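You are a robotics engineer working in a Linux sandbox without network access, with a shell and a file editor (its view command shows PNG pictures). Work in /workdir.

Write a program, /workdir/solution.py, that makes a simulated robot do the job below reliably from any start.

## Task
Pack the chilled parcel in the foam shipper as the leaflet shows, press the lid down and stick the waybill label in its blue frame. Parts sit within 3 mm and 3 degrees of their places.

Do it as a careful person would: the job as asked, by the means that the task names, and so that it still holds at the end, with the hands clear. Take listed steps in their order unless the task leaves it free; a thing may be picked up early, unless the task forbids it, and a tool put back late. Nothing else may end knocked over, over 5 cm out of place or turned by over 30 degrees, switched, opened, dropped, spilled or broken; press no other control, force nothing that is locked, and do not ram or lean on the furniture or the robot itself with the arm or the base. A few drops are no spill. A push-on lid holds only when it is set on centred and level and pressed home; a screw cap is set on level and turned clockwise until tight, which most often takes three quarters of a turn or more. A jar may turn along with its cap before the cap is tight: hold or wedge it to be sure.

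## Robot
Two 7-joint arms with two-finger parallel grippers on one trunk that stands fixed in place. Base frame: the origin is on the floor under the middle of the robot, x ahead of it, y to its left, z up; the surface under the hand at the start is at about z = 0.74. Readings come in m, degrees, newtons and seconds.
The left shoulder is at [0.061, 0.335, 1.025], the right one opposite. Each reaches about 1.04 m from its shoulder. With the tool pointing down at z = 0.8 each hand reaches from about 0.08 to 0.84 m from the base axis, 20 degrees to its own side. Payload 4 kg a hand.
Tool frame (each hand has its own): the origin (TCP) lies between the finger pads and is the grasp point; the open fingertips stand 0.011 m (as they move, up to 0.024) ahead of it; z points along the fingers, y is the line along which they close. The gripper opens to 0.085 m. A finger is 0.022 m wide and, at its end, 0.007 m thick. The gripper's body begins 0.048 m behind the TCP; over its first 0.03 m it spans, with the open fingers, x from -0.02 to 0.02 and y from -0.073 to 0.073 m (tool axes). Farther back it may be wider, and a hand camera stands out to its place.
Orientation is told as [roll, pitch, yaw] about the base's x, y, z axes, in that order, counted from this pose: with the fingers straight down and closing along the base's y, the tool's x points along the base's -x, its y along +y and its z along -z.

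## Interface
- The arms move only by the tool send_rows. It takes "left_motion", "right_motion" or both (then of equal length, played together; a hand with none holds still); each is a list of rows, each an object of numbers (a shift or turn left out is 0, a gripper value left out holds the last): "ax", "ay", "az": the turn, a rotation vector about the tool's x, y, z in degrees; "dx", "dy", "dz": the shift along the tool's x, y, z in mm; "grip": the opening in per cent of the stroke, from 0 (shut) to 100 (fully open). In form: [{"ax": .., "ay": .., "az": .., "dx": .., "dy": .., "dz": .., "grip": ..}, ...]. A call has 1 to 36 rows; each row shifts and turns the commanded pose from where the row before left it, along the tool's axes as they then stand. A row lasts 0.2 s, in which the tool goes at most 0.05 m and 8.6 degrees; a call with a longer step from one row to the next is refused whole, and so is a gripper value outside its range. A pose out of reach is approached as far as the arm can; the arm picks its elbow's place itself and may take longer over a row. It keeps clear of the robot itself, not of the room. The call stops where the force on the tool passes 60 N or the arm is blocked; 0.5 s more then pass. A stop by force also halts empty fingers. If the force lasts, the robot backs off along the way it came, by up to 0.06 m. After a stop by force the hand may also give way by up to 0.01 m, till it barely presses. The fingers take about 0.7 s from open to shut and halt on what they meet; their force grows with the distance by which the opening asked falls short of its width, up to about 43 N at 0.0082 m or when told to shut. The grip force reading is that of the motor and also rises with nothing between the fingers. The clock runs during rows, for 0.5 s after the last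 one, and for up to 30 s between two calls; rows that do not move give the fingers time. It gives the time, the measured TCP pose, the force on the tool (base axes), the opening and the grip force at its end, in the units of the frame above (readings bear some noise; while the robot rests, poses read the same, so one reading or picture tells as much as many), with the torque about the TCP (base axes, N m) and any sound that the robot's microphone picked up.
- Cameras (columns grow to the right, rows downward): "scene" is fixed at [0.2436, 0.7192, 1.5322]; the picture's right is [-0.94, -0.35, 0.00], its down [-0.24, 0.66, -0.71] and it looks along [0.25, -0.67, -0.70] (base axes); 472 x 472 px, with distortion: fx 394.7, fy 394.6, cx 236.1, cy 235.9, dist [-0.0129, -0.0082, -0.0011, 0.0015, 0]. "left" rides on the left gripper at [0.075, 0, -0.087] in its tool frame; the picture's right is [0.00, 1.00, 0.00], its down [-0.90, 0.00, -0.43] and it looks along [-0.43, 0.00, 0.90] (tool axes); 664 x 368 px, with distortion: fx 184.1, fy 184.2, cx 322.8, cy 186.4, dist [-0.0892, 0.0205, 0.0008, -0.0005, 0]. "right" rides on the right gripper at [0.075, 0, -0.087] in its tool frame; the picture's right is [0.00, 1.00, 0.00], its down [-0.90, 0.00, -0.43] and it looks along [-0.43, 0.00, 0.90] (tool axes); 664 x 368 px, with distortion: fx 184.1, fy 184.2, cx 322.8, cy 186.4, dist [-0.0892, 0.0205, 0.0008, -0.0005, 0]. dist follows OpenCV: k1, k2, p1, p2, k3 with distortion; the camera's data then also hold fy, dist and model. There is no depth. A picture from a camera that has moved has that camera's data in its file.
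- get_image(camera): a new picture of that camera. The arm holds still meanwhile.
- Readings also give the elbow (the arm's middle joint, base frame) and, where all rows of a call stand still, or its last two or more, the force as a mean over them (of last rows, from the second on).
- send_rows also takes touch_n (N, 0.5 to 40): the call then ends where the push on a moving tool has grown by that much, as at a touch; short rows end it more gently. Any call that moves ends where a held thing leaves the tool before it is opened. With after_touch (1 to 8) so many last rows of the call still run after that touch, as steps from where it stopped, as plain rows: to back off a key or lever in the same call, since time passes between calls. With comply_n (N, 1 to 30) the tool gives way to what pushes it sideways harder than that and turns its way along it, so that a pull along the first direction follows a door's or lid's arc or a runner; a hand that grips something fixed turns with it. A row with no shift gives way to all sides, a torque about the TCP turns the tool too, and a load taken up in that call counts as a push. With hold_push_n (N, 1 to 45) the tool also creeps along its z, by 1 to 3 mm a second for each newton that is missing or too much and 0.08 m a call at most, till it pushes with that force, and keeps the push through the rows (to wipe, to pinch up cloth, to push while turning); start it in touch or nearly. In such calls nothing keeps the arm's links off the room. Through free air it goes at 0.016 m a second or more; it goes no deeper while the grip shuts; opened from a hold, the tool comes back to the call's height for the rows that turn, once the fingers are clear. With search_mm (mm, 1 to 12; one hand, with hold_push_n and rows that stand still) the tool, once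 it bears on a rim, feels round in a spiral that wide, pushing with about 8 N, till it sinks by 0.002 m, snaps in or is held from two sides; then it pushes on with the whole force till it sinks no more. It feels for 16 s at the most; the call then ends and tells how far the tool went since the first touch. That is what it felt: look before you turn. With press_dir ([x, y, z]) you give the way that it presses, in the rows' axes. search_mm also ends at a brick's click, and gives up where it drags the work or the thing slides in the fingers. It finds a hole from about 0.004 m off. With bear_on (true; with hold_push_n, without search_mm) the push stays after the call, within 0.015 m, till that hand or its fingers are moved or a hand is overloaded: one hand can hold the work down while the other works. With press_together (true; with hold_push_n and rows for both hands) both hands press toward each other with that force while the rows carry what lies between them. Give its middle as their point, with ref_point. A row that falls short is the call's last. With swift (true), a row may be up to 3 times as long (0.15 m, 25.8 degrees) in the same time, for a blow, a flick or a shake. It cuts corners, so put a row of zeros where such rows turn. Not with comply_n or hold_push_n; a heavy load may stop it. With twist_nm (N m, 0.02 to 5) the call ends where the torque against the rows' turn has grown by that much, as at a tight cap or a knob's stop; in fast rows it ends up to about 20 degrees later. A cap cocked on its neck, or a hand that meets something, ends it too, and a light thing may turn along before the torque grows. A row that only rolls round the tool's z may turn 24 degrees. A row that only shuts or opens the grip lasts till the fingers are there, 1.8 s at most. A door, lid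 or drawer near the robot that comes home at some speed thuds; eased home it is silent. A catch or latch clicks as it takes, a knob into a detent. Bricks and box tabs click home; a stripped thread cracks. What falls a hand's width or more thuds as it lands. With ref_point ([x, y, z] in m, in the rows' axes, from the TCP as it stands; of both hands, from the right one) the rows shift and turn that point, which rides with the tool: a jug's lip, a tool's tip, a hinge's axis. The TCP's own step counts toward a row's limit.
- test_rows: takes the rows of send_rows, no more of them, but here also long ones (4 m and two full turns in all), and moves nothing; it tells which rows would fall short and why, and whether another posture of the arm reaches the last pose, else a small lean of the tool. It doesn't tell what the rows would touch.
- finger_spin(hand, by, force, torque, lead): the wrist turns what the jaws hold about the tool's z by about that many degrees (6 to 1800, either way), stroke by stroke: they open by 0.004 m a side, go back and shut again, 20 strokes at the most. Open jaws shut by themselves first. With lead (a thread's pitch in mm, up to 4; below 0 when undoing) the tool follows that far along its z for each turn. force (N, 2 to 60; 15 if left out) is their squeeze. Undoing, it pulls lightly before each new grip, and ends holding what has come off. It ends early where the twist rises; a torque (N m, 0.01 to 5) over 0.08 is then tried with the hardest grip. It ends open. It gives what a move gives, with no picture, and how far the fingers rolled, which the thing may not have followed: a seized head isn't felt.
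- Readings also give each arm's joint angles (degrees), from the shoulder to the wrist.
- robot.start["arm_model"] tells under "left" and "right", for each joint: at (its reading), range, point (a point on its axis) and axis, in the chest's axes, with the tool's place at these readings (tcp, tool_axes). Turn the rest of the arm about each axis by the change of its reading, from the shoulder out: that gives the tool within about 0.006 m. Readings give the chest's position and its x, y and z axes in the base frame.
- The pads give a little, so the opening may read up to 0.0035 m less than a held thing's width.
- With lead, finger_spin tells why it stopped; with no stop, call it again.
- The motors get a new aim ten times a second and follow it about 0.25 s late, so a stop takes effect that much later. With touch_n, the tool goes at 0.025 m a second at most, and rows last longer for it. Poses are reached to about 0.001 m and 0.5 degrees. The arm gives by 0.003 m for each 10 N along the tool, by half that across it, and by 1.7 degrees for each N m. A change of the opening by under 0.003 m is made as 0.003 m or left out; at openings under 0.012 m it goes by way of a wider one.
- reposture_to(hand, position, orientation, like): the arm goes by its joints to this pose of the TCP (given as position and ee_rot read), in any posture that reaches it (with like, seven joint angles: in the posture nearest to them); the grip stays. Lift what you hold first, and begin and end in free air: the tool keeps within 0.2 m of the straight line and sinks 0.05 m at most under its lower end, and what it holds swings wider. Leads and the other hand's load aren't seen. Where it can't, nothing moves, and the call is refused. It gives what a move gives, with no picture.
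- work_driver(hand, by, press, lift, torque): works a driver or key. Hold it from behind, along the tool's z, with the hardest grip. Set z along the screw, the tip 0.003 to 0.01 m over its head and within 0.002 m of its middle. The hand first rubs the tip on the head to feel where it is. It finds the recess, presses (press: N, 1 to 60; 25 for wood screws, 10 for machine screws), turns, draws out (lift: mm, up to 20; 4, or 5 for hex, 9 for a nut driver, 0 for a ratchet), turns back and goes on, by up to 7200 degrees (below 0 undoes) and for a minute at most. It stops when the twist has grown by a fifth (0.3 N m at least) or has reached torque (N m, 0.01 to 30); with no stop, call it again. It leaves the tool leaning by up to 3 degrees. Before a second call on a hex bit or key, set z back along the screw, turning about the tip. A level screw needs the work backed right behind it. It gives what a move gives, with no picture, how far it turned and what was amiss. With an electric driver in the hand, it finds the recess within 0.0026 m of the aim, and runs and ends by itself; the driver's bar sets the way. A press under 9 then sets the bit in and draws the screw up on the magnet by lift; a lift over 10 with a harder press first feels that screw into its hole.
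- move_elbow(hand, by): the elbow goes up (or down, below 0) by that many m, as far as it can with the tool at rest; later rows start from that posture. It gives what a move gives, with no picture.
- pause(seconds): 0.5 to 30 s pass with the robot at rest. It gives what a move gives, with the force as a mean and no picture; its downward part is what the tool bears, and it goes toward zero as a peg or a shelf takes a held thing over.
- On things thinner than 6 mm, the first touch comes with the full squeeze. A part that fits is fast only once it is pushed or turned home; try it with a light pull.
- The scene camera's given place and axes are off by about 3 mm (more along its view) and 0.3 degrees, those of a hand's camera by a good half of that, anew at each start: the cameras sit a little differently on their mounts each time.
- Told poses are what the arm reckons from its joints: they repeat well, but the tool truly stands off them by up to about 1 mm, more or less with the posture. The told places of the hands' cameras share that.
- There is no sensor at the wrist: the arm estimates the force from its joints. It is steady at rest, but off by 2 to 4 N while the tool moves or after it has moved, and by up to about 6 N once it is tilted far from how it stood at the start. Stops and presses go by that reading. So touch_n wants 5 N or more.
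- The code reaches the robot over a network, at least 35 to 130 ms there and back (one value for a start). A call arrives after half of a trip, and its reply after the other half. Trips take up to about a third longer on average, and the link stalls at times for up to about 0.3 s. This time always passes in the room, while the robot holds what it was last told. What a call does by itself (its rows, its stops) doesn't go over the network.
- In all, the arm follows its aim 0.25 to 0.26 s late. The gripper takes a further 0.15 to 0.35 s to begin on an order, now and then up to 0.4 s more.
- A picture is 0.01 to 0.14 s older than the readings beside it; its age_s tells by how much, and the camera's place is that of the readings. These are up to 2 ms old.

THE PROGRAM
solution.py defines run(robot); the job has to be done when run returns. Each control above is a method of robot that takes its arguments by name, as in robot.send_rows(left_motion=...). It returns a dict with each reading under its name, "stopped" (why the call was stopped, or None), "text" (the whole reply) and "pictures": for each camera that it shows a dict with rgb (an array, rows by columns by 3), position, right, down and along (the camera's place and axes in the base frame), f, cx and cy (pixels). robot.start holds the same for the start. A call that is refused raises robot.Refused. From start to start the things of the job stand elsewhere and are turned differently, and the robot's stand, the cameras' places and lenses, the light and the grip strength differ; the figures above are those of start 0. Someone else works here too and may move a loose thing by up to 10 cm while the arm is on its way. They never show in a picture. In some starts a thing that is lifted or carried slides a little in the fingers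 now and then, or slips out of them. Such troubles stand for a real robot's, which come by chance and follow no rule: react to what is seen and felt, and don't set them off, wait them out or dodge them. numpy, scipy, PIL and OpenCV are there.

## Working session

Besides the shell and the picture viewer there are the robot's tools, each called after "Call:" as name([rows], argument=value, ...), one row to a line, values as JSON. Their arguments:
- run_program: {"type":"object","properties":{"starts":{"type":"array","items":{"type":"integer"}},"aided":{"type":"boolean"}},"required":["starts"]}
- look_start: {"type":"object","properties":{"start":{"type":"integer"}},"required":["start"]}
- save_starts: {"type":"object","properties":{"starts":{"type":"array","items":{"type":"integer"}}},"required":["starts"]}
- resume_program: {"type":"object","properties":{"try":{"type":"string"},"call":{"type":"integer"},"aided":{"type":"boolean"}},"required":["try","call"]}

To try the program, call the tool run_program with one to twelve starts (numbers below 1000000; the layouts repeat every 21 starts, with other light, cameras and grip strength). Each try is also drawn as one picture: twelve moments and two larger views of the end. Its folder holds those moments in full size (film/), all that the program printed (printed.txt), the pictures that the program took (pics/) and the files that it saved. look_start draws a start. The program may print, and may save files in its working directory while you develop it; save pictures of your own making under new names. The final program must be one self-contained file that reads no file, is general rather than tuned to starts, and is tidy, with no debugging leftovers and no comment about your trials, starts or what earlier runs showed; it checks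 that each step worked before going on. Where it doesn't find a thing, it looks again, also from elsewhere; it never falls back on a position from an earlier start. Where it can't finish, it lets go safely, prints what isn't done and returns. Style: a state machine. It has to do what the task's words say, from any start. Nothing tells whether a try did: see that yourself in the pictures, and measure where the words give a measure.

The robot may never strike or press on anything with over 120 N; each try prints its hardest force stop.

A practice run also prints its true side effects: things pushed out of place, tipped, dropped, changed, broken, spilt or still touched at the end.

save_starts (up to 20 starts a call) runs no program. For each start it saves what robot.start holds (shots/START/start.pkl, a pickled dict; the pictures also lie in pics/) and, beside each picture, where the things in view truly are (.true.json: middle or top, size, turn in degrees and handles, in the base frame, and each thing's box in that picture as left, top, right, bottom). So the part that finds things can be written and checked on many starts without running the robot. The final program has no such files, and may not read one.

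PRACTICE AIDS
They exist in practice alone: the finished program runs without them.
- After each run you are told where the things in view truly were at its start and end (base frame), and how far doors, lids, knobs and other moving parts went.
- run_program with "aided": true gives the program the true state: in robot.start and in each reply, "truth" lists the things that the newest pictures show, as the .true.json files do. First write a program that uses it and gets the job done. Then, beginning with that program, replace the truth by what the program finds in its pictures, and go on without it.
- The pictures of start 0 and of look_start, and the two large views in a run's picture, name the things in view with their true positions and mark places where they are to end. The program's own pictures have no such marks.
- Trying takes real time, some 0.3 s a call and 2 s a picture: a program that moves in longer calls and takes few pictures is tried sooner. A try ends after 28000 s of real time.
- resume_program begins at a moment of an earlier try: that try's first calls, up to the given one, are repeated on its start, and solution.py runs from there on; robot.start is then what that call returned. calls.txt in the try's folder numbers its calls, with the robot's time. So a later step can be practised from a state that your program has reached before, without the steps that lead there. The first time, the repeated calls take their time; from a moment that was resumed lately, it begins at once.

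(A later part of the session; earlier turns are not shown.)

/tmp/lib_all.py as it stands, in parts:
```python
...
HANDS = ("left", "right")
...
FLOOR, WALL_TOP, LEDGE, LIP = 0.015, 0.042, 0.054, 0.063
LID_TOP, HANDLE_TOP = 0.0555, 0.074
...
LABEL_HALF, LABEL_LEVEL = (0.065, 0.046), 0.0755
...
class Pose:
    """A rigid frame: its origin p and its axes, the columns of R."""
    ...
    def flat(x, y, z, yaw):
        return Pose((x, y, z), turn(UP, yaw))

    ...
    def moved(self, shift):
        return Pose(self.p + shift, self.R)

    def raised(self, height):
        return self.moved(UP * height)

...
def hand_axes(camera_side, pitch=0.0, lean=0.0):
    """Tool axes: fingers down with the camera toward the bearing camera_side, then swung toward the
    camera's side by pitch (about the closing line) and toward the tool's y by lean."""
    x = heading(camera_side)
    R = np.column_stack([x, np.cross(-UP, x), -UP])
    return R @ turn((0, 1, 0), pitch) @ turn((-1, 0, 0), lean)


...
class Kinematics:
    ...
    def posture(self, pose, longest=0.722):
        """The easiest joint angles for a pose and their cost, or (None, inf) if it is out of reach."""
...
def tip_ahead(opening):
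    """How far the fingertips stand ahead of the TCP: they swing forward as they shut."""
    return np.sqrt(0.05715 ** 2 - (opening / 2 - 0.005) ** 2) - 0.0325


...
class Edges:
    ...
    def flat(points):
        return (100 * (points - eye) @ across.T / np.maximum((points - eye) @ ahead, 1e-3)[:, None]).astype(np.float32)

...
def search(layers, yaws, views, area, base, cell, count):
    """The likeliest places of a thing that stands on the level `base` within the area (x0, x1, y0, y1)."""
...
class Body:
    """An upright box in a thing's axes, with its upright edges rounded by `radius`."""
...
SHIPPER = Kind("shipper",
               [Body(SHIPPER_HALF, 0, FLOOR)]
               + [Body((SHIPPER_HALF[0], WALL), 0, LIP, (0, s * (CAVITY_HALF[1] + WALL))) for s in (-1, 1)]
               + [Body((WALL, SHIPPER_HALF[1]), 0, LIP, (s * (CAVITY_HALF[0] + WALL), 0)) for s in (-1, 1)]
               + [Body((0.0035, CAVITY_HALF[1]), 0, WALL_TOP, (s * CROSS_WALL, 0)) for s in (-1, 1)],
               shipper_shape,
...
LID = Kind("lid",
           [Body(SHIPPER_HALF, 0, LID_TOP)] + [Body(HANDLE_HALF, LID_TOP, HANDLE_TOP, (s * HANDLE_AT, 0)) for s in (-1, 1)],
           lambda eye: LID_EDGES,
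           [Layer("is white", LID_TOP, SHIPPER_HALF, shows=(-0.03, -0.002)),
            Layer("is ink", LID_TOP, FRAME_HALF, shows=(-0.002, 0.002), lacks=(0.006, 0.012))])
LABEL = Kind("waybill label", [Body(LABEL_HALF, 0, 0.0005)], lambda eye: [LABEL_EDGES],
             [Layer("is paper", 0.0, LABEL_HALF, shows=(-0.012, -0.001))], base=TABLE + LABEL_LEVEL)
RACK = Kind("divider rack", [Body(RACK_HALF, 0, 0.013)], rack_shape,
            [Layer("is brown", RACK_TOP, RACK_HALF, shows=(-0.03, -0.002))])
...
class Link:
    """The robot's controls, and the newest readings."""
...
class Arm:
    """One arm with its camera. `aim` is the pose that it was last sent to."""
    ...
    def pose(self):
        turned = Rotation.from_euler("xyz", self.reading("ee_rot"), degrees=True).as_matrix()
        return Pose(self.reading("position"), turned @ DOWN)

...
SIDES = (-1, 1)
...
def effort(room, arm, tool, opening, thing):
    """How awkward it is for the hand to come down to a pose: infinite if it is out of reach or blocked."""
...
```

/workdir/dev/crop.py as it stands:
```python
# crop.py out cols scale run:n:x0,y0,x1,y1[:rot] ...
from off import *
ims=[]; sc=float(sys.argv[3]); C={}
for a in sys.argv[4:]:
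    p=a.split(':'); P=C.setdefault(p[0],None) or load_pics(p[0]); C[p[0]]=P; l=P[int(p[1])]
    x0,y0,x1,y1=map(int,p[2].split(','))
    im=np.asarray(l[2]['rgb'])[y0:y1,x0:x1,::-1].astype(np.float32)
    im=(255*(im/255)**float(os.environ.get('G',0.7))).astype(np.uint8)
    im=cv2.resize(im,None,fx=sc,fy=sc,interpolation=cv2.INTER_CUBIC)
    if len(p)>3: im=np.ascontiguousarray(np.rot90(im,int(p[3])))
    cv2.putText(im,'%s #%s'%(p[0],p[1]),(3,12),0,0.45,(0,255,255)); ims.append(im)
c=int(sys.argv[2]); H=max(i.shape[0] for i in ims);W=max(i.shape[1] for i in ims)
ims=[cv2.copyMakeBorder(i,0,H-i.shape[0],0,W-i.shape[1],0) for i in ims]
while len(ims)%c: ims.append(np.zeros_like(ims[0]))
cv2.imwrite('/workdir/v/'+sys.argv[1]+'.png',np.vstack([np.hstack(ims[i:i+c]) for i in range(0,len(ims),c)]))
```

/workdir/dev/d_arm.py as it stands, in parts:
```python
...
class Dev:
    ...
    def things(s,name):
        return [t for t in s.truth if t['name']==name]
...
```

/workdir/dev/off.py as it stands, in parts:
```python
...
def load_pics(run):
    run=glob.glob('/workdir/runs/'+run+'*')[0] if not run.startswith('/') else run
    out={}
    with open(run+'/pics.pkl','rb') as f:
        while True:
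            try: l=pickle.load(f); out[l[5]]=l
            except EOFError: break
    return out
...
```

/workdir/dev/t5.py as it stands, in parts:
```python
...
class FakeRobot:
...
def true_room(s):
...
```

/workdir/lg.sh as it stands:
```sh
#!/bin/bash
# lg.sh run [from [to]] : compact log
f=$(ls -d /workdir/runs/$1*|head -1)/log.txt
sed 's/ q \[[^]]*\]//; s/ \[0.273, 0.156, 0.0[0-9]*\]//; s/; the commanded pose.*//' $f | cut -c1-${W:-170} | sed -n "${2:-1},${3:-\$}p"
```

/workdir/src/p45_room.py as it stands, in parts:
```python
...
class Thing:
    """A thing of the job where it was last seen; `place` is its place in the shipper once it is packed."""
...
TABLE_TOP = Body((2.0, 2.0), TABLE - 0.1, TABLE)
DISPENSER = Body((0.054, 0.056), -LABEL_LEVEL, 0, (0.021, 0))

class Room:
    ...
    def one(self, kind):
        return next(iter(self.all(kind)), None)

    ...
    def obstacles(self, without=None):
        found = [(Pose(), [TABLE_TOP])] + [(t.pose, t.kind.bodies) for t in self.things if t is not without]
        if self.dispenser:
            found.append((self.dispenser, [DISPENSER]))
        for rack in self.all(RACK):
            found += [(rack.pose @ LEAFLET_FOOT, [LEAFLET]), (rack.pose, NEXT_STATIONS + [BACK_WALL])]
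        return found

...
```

View /workdir/v/a.png

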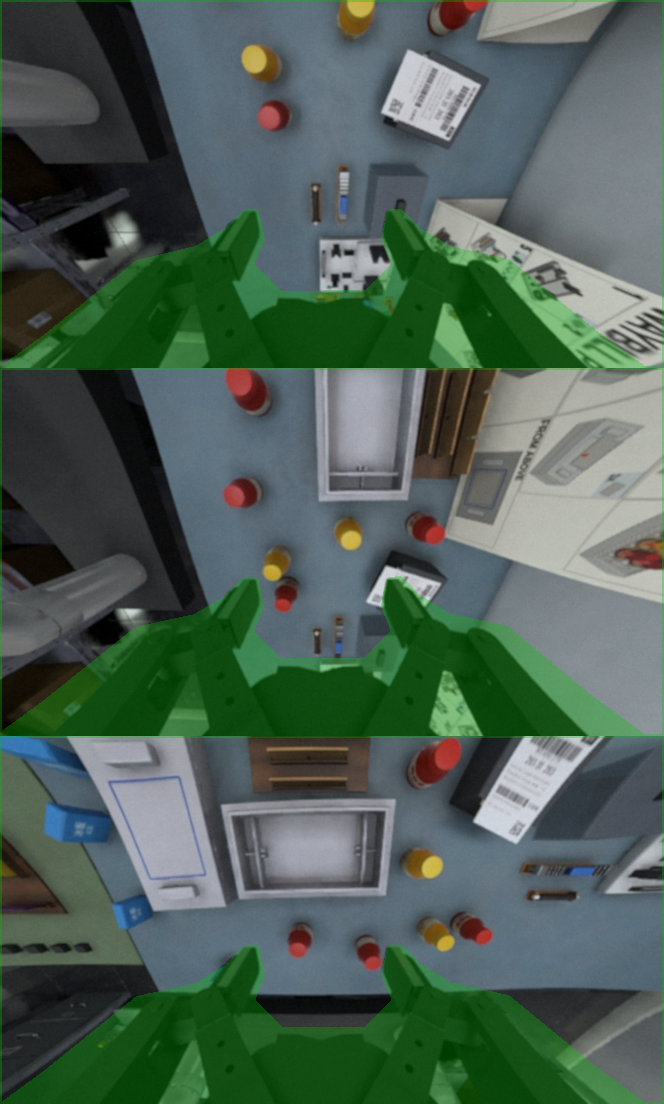

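```bash
cd /workdir/dev && python3 -c "
from off import *
for r in ('018','019'):
    P=load_pics(r); print(r,[(n,l[1][0]) for n,l in P.items()])
"; W=130 ../lg.sh 018 | grep -v "^     fit" | grep -B1 -A2 "pic" | grep -v "^--" | sed -n '12,70p' | cut -c1-130
```

```text
018 [(259, 'l'), (273, 'l'), (277, 'l'), (287, 'l'), (288, 'r'), (290, 'l'), (291, 'r'), (293, 'l'), (294, 'r'), (297, 'l'), (298, 'r'), (300, 'l'), (301, 'r'), (303, 'l'), (304, 'r'), (306, 'l'), (307, 'r'), (309, 'l'), (310, 'r'), (312, 'l'), (313, 'r'), (315, 'l'), (316, 'r'), (318, 'l'), (319, 'r'), (321, 'l'), (322, 'r')]
019 [(259, 'l'), (272, 'l'), (276, 'l'), (280, 'l'), (282, 'l'), (293, 'r'), (294, 'l'), (298, 'l'), (302, 'l'), (305, 'l'), (308, 'l'), (313, 'l'), (316, 'l'), (319, 'l'), (324, 'l'), (327, 'l'), (330, 'l'), (335, 'l'), (338, 'l')]
     truth foam lid [0.483, 0.077, 0.831] yaw 4.0 tilt 0 [0.794, 0.868]
above
  #287 pic left | true-believed box [2.0, 0.2, 0.0] yaw 0.2 tilt 0 | shipper [1.9, 0.6] 0.2
     truth waybill label [0.46, 0.076, 0.931] yaw -86.0 tilt 51 [0.884, 0.979] [0.092, 0.13, 0.0]
  #288 pic right | true-believed box [2.0, 0.2, 0.0] yaw 0.2 tilt 0 | shipper [1.9, 0.6] 0.2
  #289 t508.1 send_ r n20 [0.4105, 0.072, 0.8881] F [3.6, 1.9, 1.9] w 0.0004 27.1 
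h25
  #290 pic left | true-believed box [3.0, 0.1, 0.0] yaw 0.2 tilt 0 | shipper [1.9, 0.6] 0.2
     truth waybill label [0.477, 0.077, 0.867] yaw -86.0 tilt 9 [0.85, 0.884] [0.092, 0.13, 0.0]
  #291 pic right | true-believed box [3.0, 0.1, 0.0] yaw 0.2 tilt 0 | shipper [1.9, 0.6] 0.2
  #292 t509.9 send_ r n5 [0.4156, 0.072, 0.8807] F [1.6, 1.3, 1.3] w 0.0004 27.3 
h18
  #293 pic left | true-believed box [4.0, 0.0, 0.0] yaw 0.2 tilt 0 | shipper [1.9, 0.6] 0.2
     truth waybill label [0.483, 0.078, 0.863] yaw -86.0 tilt 0 [0.85, 0.876] [0.092, 0.13, 0.0]
  #294 pic right | true-believed box [4.0, 0.0, 0.0] yaw 0.2 tilt 0 | shipper [1.9, 0.6] 0.2
  #295 t511.2 send_ l n3 [0.5258, 0.0793, 0.8843] F [1.9, -0.9, 1.7] w 0.0 25.0 
  #296 t513.5 send_ l n11 [0.5263, 0.079, 0.8732] F [0.6, 0.2, 2.1] w 0.0 25.4 stopped in row 9 (left hand): the force on the tool
touch
  #297 pic left | true-believed box [4.0, 0.0, 0.0] yaw 0.2 tilt 0 | shipper [2.9, 0.6] 0.2
     truth waybill label [0.483, 0.077, 0.863] yaw -86.0 tilt 1 [0.849, 0.876] [0.092, 0.13, 0.0]
  #298 pic right | true-believed box [4.0, 0.0, 0.0] yaw 0.2 tilt 0 | shipper [2.9, 0.6] 0.2
  #299 t514.7 send_ l n2 [0.5264, 0.0789, 0.8722] F [0.9, 0.2, 4.5] w 0.0 24.8 
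pressed
  #300 pic left | true-believed box [4.0, 0.0, -1.0] yaw 0.2 tilt 0 | shipper [2.9, 0.6] 0.2
     truth waybill label [0.483, 0.078, 0.861] yaw -86.0 tilt 1 [0.848, 0.875] [0.092, 0.13, 0.0]
  #301 pic right | true-believed box [4.0, 0.0, -1.0] yaw 0.2 tilt 0 | shipper [2.9, 0.6] 0.2
  #302 t516.3 send_ l n4 [0.5405, 0.0814, 0.9341] F [2.5, 1.3, -0.5] w 0.0 25.1 
off
  #303 pic left | true-believed box [4.0, 0.0, 0.0] yaw 0.2 tilt 0 | shipper [2.9, 0.6] 0.2
     truth waybill label [0.483, 0.078, 0.863] yaw -86.0 tilt 1 [0.85, 0.876] [0.092, 0.13, 0.0]
  #304 pic right | true-believed box [4.0, 0.0, 0.0] yaw 0.2 tilt 0 | shipper [2.9, 0.6] 0.2
  #305 t519.9 send_ r n14 [0.4358, 0.0738, 0.9126] F [4.7, 1.3, -0.6] w 0.0004 27.9 
lifted
  #306 pic left | true-believed box [5.0, 1.0, 0.0] yaw 0.2 tilt 0 | shipper [2.9, 0.6] 0.2
     truth waybill label [0.499, 0.079, 0.879] yaw -86.0 tilt 27 [0.85, 0.908] [0.092, 0.13, 0.0]
  #307 pic right | true-believed box [5.0, 1.0, 0.0] yaw 0.2 tilt 0 | shipper [2.9, 0.6] 0.2
  #308 t523.5 send_ r n14 [0.4159, 0.0727, 0.8801] F [5.5, 2.5, 1.3] w 0.0004 27.7 
h18
  #309 pic left | true-believed box [2.0, 0.2, -1.0] yaw 0.2 tilt 0 | shipper [1.9, 0.6] 0.2
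     truth waybill label [0.483, 0.078, 0.862] yaw -86.0 tilt 1 [0.849, 0.876] [0.092, 0.13, 0.0]
  #310 pic right | true-believed box [2.0, 0.2, 0.0] yaw 0.2 tilt 0 | shipper [1.9, 0.6] 0.2
  #311 t524.9 send_ r n1 [0.4162, 0.0719, 0.8811] F [5.7, 0.5, 2.2] w 0.0118 0.1 
open
  #312 pic left | true-believed box [1.9, -0.8, -2.0] yaw 0.2 tilt 0 | shipper [1.9, 0.6] 0.2
     truth waybill label [0.481, 0.078, 0.859] yaw -86.0 tilt 3 [0.847, 0.872] [0.092, 0.13, 0.0]
  #313 pic right | true-believed box [1.9, -0.8, -2.0] yaw 0.2 tilt 0 | shipper [1.9, 0.6] 0.2
  #314 t526.8 send_ r n6 [0.4035, 0.071, 0.8892] F [4.4, 1.4, -1.3] w 0.0122 0.1 
out 15
  #315 pic left | true-believed box [1.9, -0.8, 0.0] yaw 0.2 tilt 0 | shipper [1.9, 0.6] 0.2
     truth waybill label [0.481, 0.078, 0.861] yaw -86.0 tilt 6 [0.85, 0.872] [0.092, 0.13, 0.0]
  #316 pic right | true-believed box [1.9, -0.8, 0.0] yaw 0.2 tilt 0 | shipper [1.9, 0.6] 0.2
  #317 t528.8 send_ r n6 [0.3833, 0.0699, 0.9037] F [5.3, 0.6, -2.3] w 0.0122 0.1 
out 40
  #318 pic left | true-believed box [1.9, -0.8, 0.0] yaw 0.2 tilt 0 | shipper [1.9, 0.6] 0.2
     truth waybill label [0.479, 0.077, 0.85] yaw -86.0 tilt 0 [0.85, 0.85] [0.092, 0.13, 0.0]
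  #319 pic right | true-believed box [1.9, -0.8, 0.0] yaw 0.2 tilt 0 | shipper [1.9, 0.6] 0.2
  #320 t530.6 send_ r n5 [0.3501, 0.0671, 0.9265] F [4.1, 1.2, -2.6] w 0.0122 0.0 
out 80
  #321 pic left | true-believed box [1.9, -0.8, 0.0] yaw 0.2 tilt 0 | shipper [1.9, 0.6] 0.2
```

```bash
cd /workdir/dev && G=1 python3 crop.py a 2 1.2 018:293:100,0,564,368 018:294:100,0,564,368 018:321:100,0,564,368 018:322:100,0,564,368 019:294:100,0,564,368 019:298:100,0,564,368
```

```text
(no output)
```

View /workdir/v/a.png

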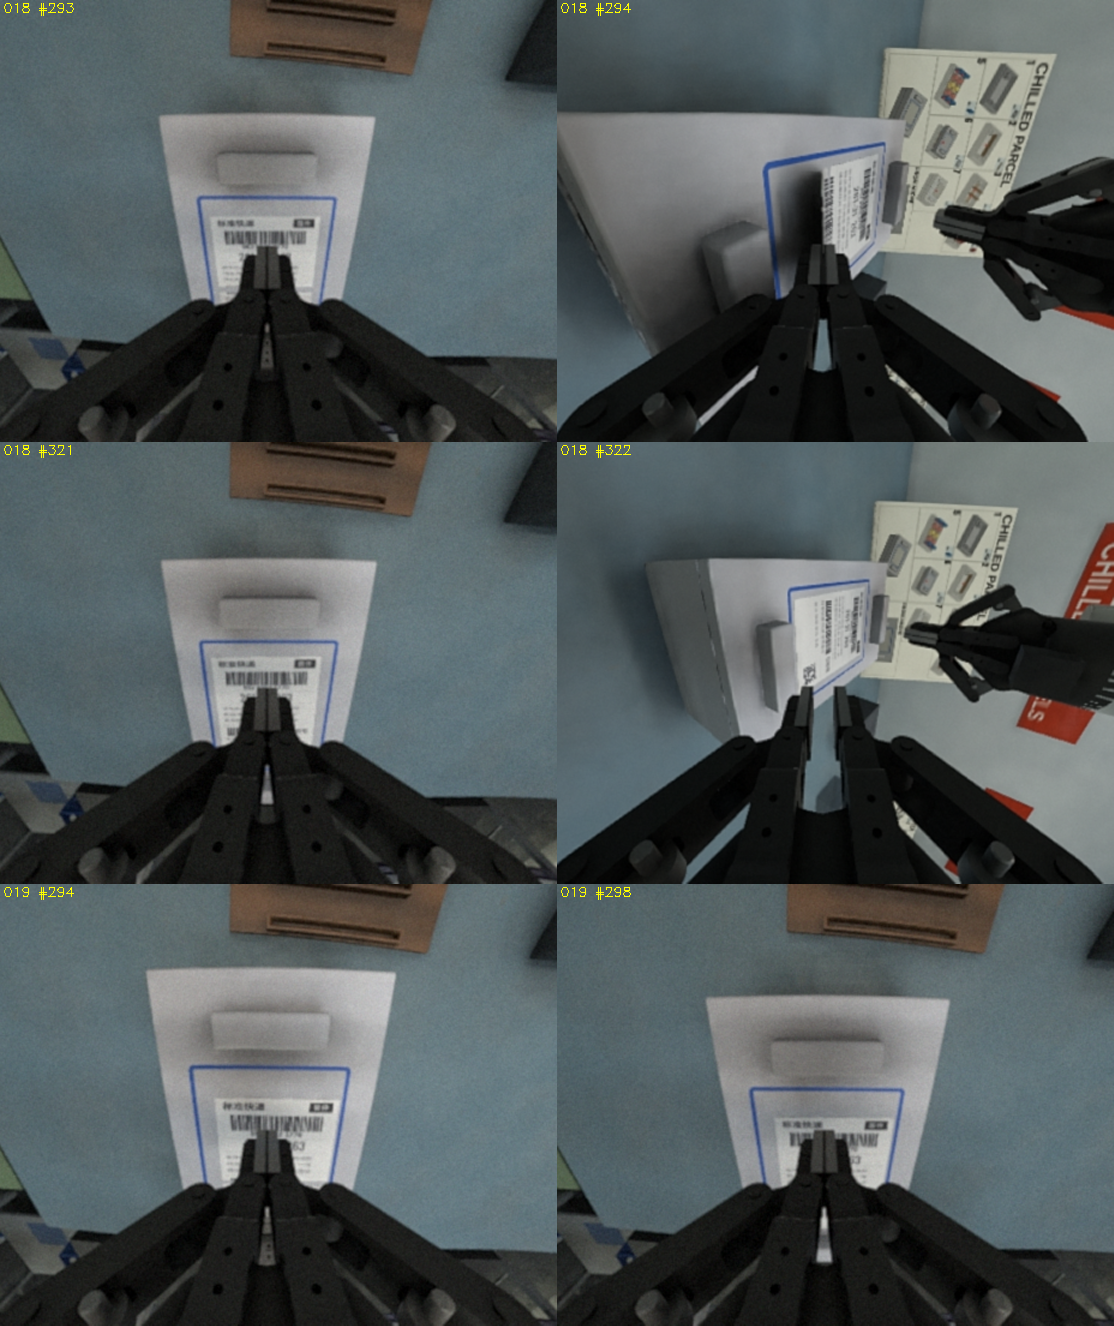

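```bash
cd /workdir && cat > dev/stat1.py <<'E'
import re,sys,glob,numpy as np,collections
R=collections.defaultdict(list)
for f in sum([sorted(glob.glob('/workdir/runs/%s*/log.txt'%r)) for r in sys.argv[1:]],[]):
    kind=None; last=None
    for l in open(f):
        m=re.match(r'== approach #\d+ t\S+ (.*) (left|right) pitch',l)
        if m: kind=m[1]
        m=re.search(r'true-believed (\w+) (\[.*?\]) yaw (\S+) tilt (\S+)',l)
        if 'pic' in l: last=(eval(m[2]),float(m[3]),m[4]) if m else None
        m=re.search(r'fit\[(check_hold|inspect)\] share (\S+) n(\d+) shift (\[.*?\]) turn (\S+)',l)
        if m and last: R[m[1],kind].append((*last[0],last[1],*eval(m[4]),float(m[5]),float(m[2]),int(m[3])))
np.set_printoptions(precision=1,suppress=True,linewidth=200)
for k in sorted(R):
    a=np.array(R[k]); print(k,len(a),'true max',np.abs(a[:,:4]).max(0),'fit mean',a[:,4:8].mean(0),'max',np.abs(a[:,4:8]).max(0),'share min %.2f n min %d'%(a[:,8].min(),a[:,9].min()))
E
python3 dev/stat1.py 009; grep -n "true-believed tool" runs/006_start19/log.txt | head -4 | cut -c1-200; grep -A1 "true-believed tool" runs/006_start19/log.txt | head -8 | cut -c1-160
```

```text
('check_hold', 'chilli sauce bottle') 20 true max [1.4 0.9 0.7 0. ] fit mean [-1.2  0.2  0.4  1. ] max [3.2 0.8 2.  3. ] share min 0.64 n min 36
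('check_hold', 'honey bottle') 10 true max [1.  0.7 0.5 0. ] fit mean [-1.1  0.1  0.7  1. ] max [1.7 0.7 1.8 2. ] share min 0.87 n min 37
('check_hold', 'ice brick') 21 true max [2.4 1.5 6.7 1. ] fit mean [-0.8  0.  -0.8  2.6] max [2.2 0.6 6.1 3.8] share min 0.86 n min 14
('check_hold', 'lid') 5 true max [0.9 3.2 7.8 0.4] fit mean [-0.4 -0.   0.1  1.4] max [2.1 0.3 4.1 2.2] share min 0.20 n min 210
('check_hold', 'long divider') 6 true max [0.9 0.8 0.7 0.5] fit mean [-0.   0.2  3.5  0.4] max [0.8 0.8 5.9 1.2] share min 1.00 n min 33
('check_hold', 'short divider') 10 true max [1.5 1.1 0.9 0.5] fit mean [0.4 0.2 1.9 0.3] max [1.3 0.6 2.9 1. ] share min 0.00 n min 0
('inspect', 'chilli sauce bottle') 20 true max [1.7 1.3 0.  0. ] fit mean [ 0.2 -0.1  0.1  0.2] max [1.1 1.5 0.9 0.5] share min 0.46 n min 59
('inspect', 'honey bottle') 10 true max [1.4 1.3 0.  0. ] fit mean [ 0.3 -0.1  0.5  0.1] max [1.1 1.1 1.3 0.6] share min 0.75 n min 60
('inspect', 'ice brick') 21 true max [2.6 2.  0.  1. ] fit mean [ 0.4 -0.3  1.   0.4] max [2.3 1.7 2.8 0.8] share min 0.53 n min 48
('inspect', 'lid') 5 true max [55.3  1.5 46.   0.4] fit mean [ 1.8 -0.   2.8  0.5] max [2.6 0.7 7.2 0.7] share min 0.17 n min 266
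('inspect', 'long divider') 5 true max [0.9 1.2 0.  0.5] fit mean [-0.3 -0.3 -0.   0.1] max [0.8 0.7 1.  0.2] share min 0.97 n min 94
('inspect', 'short divider') 10 true max [1.5 1.8 0.  0.7] fit mean [0.1 0.2 0.  0.3] max [0.7 0.9 1.6 0.9] share min 0.95 n min 64grep: runs/006_start19/log.txt: No such file or directory
grep: runs/006_start19/log.txt: No such file or directory
```

```bash
cd /workdir && python3 - <<'E'
import re
def sub(f,a,b):
    s=open(f).read(); assert s.count(a)==1,(f,a,s.count(a)); open(f,'w').write(s.replace(a,b))
sub('src/p45_room.py','DISPENSER = Body((0.054, 0.056), -LABEL_LEVEL, 0, (0.021, 0))','TRUNK = Body((0.13, 0.42), 0, 1.15)\nDISPENSER = Body((0.060, 0.059), -LABEL_LEVEL, 0, (0.019, 0))')
sub('src/p45_room.py','[(Pose(), [TABLE_TOP])]','[(Pose(), [TABLE_TOP, TRUNK])]')
E
cat > src/p65_label.py <<'E'


# ---------------------------------------------------------------- handling the label

LABEL_BITE = 0.018                      # how far the fingers reach over the label's short edge
LABEL_FREE = 2 * LABEL_HALF[0] - LABEL_BITE - 0.002
LABEL_OPENING = 0.028


def label_hold(x, height, slope, flip, swing=0.0):
    """A hand that holds a sheet by its faces, in the axes of the label or its frame: the fingertips are at x and
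    `height`, and point along x and down by `slope`. `flip` tells on which side the camera is."""
    axes = hand_axes(swing + 90 * flip, 0, flip * (90 - slope))
    return Pose(np.array([x, 0, height]) - tip_ahead(0) * axes[:, 2], axes)


class LabelPlan:
    """The label's move: the arm, its pinch on the feeder, and the end of the frame from which it is laid."""

    def __init__(self, arm, flip, slope, swing, end, lay_slope):
        self.arm, self.end = arm, Pose.flat(0, 0, LID_TOP, end)
        self.pinch = label_hold(LABEL_BITE - LABEL_HALF[0], 0, slope, flip, swing)
        # The label hangs from the fingers. They come down in an arc round its far edge, which lays it out.
        arc = [(LABEL_HALF[0] + 0.003 - LABEL_FREE * np.cos(a), LABEL_FREE * np.sin(a))
               for a in np.radians(np.linspace(70, 9, 16))]
        self.laying = [label_hold(x, height, lay_slope, flip, swing) for x, height in [(arc[0][0], 0.135)] + arc]

    def frame(self, room):
        return room.one(LID).pose @ self.end


def label_plan(room, arms):
    """The easiest way to take the label to its frame, or None."""
    label, best, least = room.one(LABEL), None, np.inf
    for arm, flip, swing in itertools.product(arms, SIDES, (0, 12, -12, 24, -24)):
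        pinches, lays = [], []
        for slope in (15, 25, 35):
            tool = label.pose @ LabelPlan(arm, flip, slope, swing, 0, 40).pinch
            cost = sum(effort(room, arm, tool.moved(-back * label.pose.R[:, 0]), LABEL_OPENING, label) for back in (0, 0.03))
            pinches.append((cost / 2 + slope / 6, slope))
        for end, slope in itertools.product((0, 180), range(40, 81, 8)):
            plan = LabelPlan(arm, flip, 15, swing, end, slope)
            cost = sum(effort(room, arm, plan.frame(room) @ plan.laying[k], 0.0, label) for k in (0, -1))
            lays.append((cost / 2 + slope / 4, end, slope))
        cost = min(pinches)[0] + min(lays)[0] + abs(swing) / 2
        if cost < least:
            best, least = LabelPlan(arm, flip, min(pinches)[1], swing, *min(lays)[1:]), cost
            best.info = (arm.hand, flip, swing, min(pinches), min(lays))
    return best
E
cat > dev/t7.py <<'E'
from t5 import *
for s in range(20):
    link=Link(FakeRobot(s)); arms=[Arm(link,h) for h in HANDS]; room=true_room(s); sh=room.one(SHIPPER); t0=time.time()
    room.things=[t for t in room.things if t.kind in (SHIPPER,LID,LABEL,RACK)]
    if not room.one(LID): room.things.append(Thing(LID,Pose()))
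    if not room.one(LABEL): print(s,'no label'); continue
    room.one(LID).pose=sh.pose.raised(LEDGE); L=room.one(LABEL).pose
    p=label_plan(room,arms)
    print(s,'%.1fs'%(time.time()-t0),sh.pose.p[:2],round(sh.pose.yaw),L.p[:2],round(L.yaw),p and (p.info[:3],np.round(p.info[3],1),np.round(p.info[4],1),round(p.frame(room).yaw),
       np.round(p.arm.kinematics.posture(L@p.pinch,.73)[0]),np.round(p.arm.kinematics.posture(p.frame(room)@p.laying[-1],.73)[0])))
E
cd dev; python3 t7.py | sed 's/array//g'
```

```text
0 0.5s [ 0.571 -0.093] -91 [ 0.731 -0.323] -14 (('right', -1, 0), ([ 6.5, 35. ]), ([ 10.6, 180. ,  40. ]), 89, ([ -2.,  49., -21., 122., -39., -54., -66.]), ([-20.,  48., -22.,  93., -44.,  54.,  34.]))
1 0.5s [ 0.441 -0.019] 179 [ 0.716 -0.232] -4 (('right', 1, 0), ([ 3.8, 15. ]), ([ 13.7, 180. ,  48. ]), -1, ([ 17.,  64.,  -8., 128., -25., -89.,  92.]), ([ 57.,  29., -16., 126.,  81.,  48., -51.]))
2 0.5s [0.561 0.026] -87 [ 0.739 -0.231] 1 (('right', -1, 0), ([ 3.3, 15. ]), ([ 10.6, 180. ,  40. ]), 93, ([  4.,  65., -16., 126., -13., -88., -77.]), ([ -6.,  49., -21.,  90., -48.,  49.,  29.]))
3 0.5s [0.484 0.077] 4 [ 0.718 -0.24 ] 0 (('right', 1, 0), ([ 4.2, 15. ]), ([11.4,  0. , 40. ]), 4, ([ 11.,  65.,  -8., 130., -16., -91.,  93.]), ([ 72.,  38.,  -0., 114.,  86.,  45., -52.]))
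4 0.5s [0.556 0.033] -90 [ 0.737 -0.218] 2 (('right', -1, 0), ([ 3.3, 15. ]), ([ 10.7, 180. ,  40. ]), 90, ([  5.,  65., -16., 126., -13., -88., -77.]), ([ -6.,  47., -22.,  95., -51.,  45.,  31.]))
5 0.5s [ 0.539 -0.027] -95 [ 0.711 -0.316] -15 (('right', -1, 0), ([ 3.6, 15. ]), ([ 10.7, 180. ,  40. ]), 85, ([  8.,  66., -16., 128., -32., -93., -84.]), ([-15.,  43., -23., 105., -56.,  42.,  38.]))
6 0.5s [ 0.619 -0.153] -87 [ 0.777 -0.366] 6 (('right', -1, 0), ([ 2.9, 15. ]), ([ 10.6, 180. ,  40. ]), 93, ([-25.,  65., -17., 120.,  18., -73., -74.]), ([-22.,  55., -20.,  74., -36.,  69.,  30.]))
7 0.5s [ 0.536 -0.128] -89 [ 0.781 -0.389] 2 (('right', -1, 0), ([ 2.9, 15. ]), ([ 10.6, 180. ,  40. ]), 91, ([-24.,  65., -17., 120.,  14., -74., -74.]), ([-25.,  46., -22.,  97., -41.,  56.,  38.]))
8 0.5s [ 0.396 -0.175] -155 [ 0.705 -0.433] -32 (('right', -1, 0), ([ 4.6, 25. ]), ([15.,  0., 56.]), -155, ([ -1.,  56., -19., 123., -47., -74., -76.]), ([ 15.,  51., -20.,  69.,  11.,  96.,  80.]))
9 0.5s [ 0.397 -0.002] 4 [ 0.731 -0.292] 1 (('right', -1, 0), ([ 4., 15.]), ([ 15.3, 180. ,  56. ]), -176, ([ -7.,  66., -16., 130.,  -3., -90., -75.]), ([ 25.,  60., -18.,  49.,  -3., 101.,  56.]))
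10 0.5s [ 0.421 -0.077] 6 [ 0.74  -0.308] -2 (('right', 1, 0), ([ 3.9, 15. ]), ([15.1,  0. , 56. ]), 6, ([ -0.,  64.,  -8., 128.,  -7., -88.,  96.]), ([ 41.,  19., -23., 136.,  84.,  35., -41.]))
11 0.5s [ 0.581 -0.056] -87 [ 0.768 -0.368] 24 (('right', -1, 0), ([ 5.4, 25. ]), ([ 10.6, 180. ,  40. ]), 93, ([-38.,  58., -19., 109.,  55., -44., -92.]), ([-14.,  50., -21.,  87., -42.,  57.,  31.]))
12 0.5s [0.504 0.023] -13 [ 0.785 -0.251] -15 (('right', 1, 0), ([ 3.4, 15. ]), ([11.1,  0. , 40. ]), -13, ([ 19.,  64.,  -9., 111., -40., -75., 100.]), ([ 62.,  41., -12., 106.,  75.,  61., -50.]))
13 0.5s [ 0.579 -0.067] 85 [ 0.723 -0.392] -1 (('right', -1, 0), ([ 4.1, 15. ]), ([10.6,  0. , 40. ]), 85, ([-24.,  66., -16., 130.,  11., -87., -72.]), ([-18.,  47., -22.,  96., -49.,  48.,  33.]))
14 0.5s [ 0.505 -0.103] -91 [ 0.768 -0.39 ] 0 (('right', -1, 0), ([ 3., 15.]), ([ 10.6, 180. ,  40. ]), 89, ([-23.,  65., -17., 123.,  11., -78., -73.]), ([-25.,  43., -24., 106., -47.,  50.,  42.]))
15 0.5s [0.585 0.022] -88 [ 0.778 -0.258] -8 (('right', -1, 0), ([ 2.9, 15. ]), ([ 10.6, 180. ,  40. ]), 92, ([  7.,  65., -17., 117., -25., -82., -76.]), ([ -6.,  50., -21.,  86., -46.,  51.,  27.]))
16 0.5s [ 0.578 -0.131] -91 [ 0.729 -0.404] -3 (('right', -1, 0), ([ 3.8, 15. ]), ([ 10.6, 180. ,  40. ]), 89, ([-23.,  66., -16., 129.,   9., -86., -73.]), ([-23.,  49., -21.,  90., -41.,  58.,  34.]))
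17 0.5s [0.56  0.039] -90 [ 0.736 -0.245] 2 (('right', -1, 0), ([ 3.5, 15. ]), ([ 10.7, 180. ,  40. ]), 90, ([  0.,  66., -16., 128.,  -9., -89., -77.]), ([ -5.,  47., -22.,  94., -51.,  45.,  30.]))
18 0.5s [ 0.477 -0.037] -171 [ 0.758 -0.33 ] 13 (('right', -1, 0), ([ 2.9, 15. ]), ([ 12.6, 180. ,  40. ]), 9, ([-27.,  65., -17., 122.,  27., -73., -73.]), ([ 52.,  31., -15., 138., -67., -51., -71.]))
19 0.5s [ 0.629 -0.02 ] -89 [ 0.729 -0.34 ] -19 (('right', -1, 0), ([ 3.1, 15. ]), ([ 10.6, 180. ,  40. ]), 91, ([  6.,  65., -17., 124., -35., -90., -82.]), ([ -9.,  54., -20.,  78., -42.,  57.,  24.]))
```

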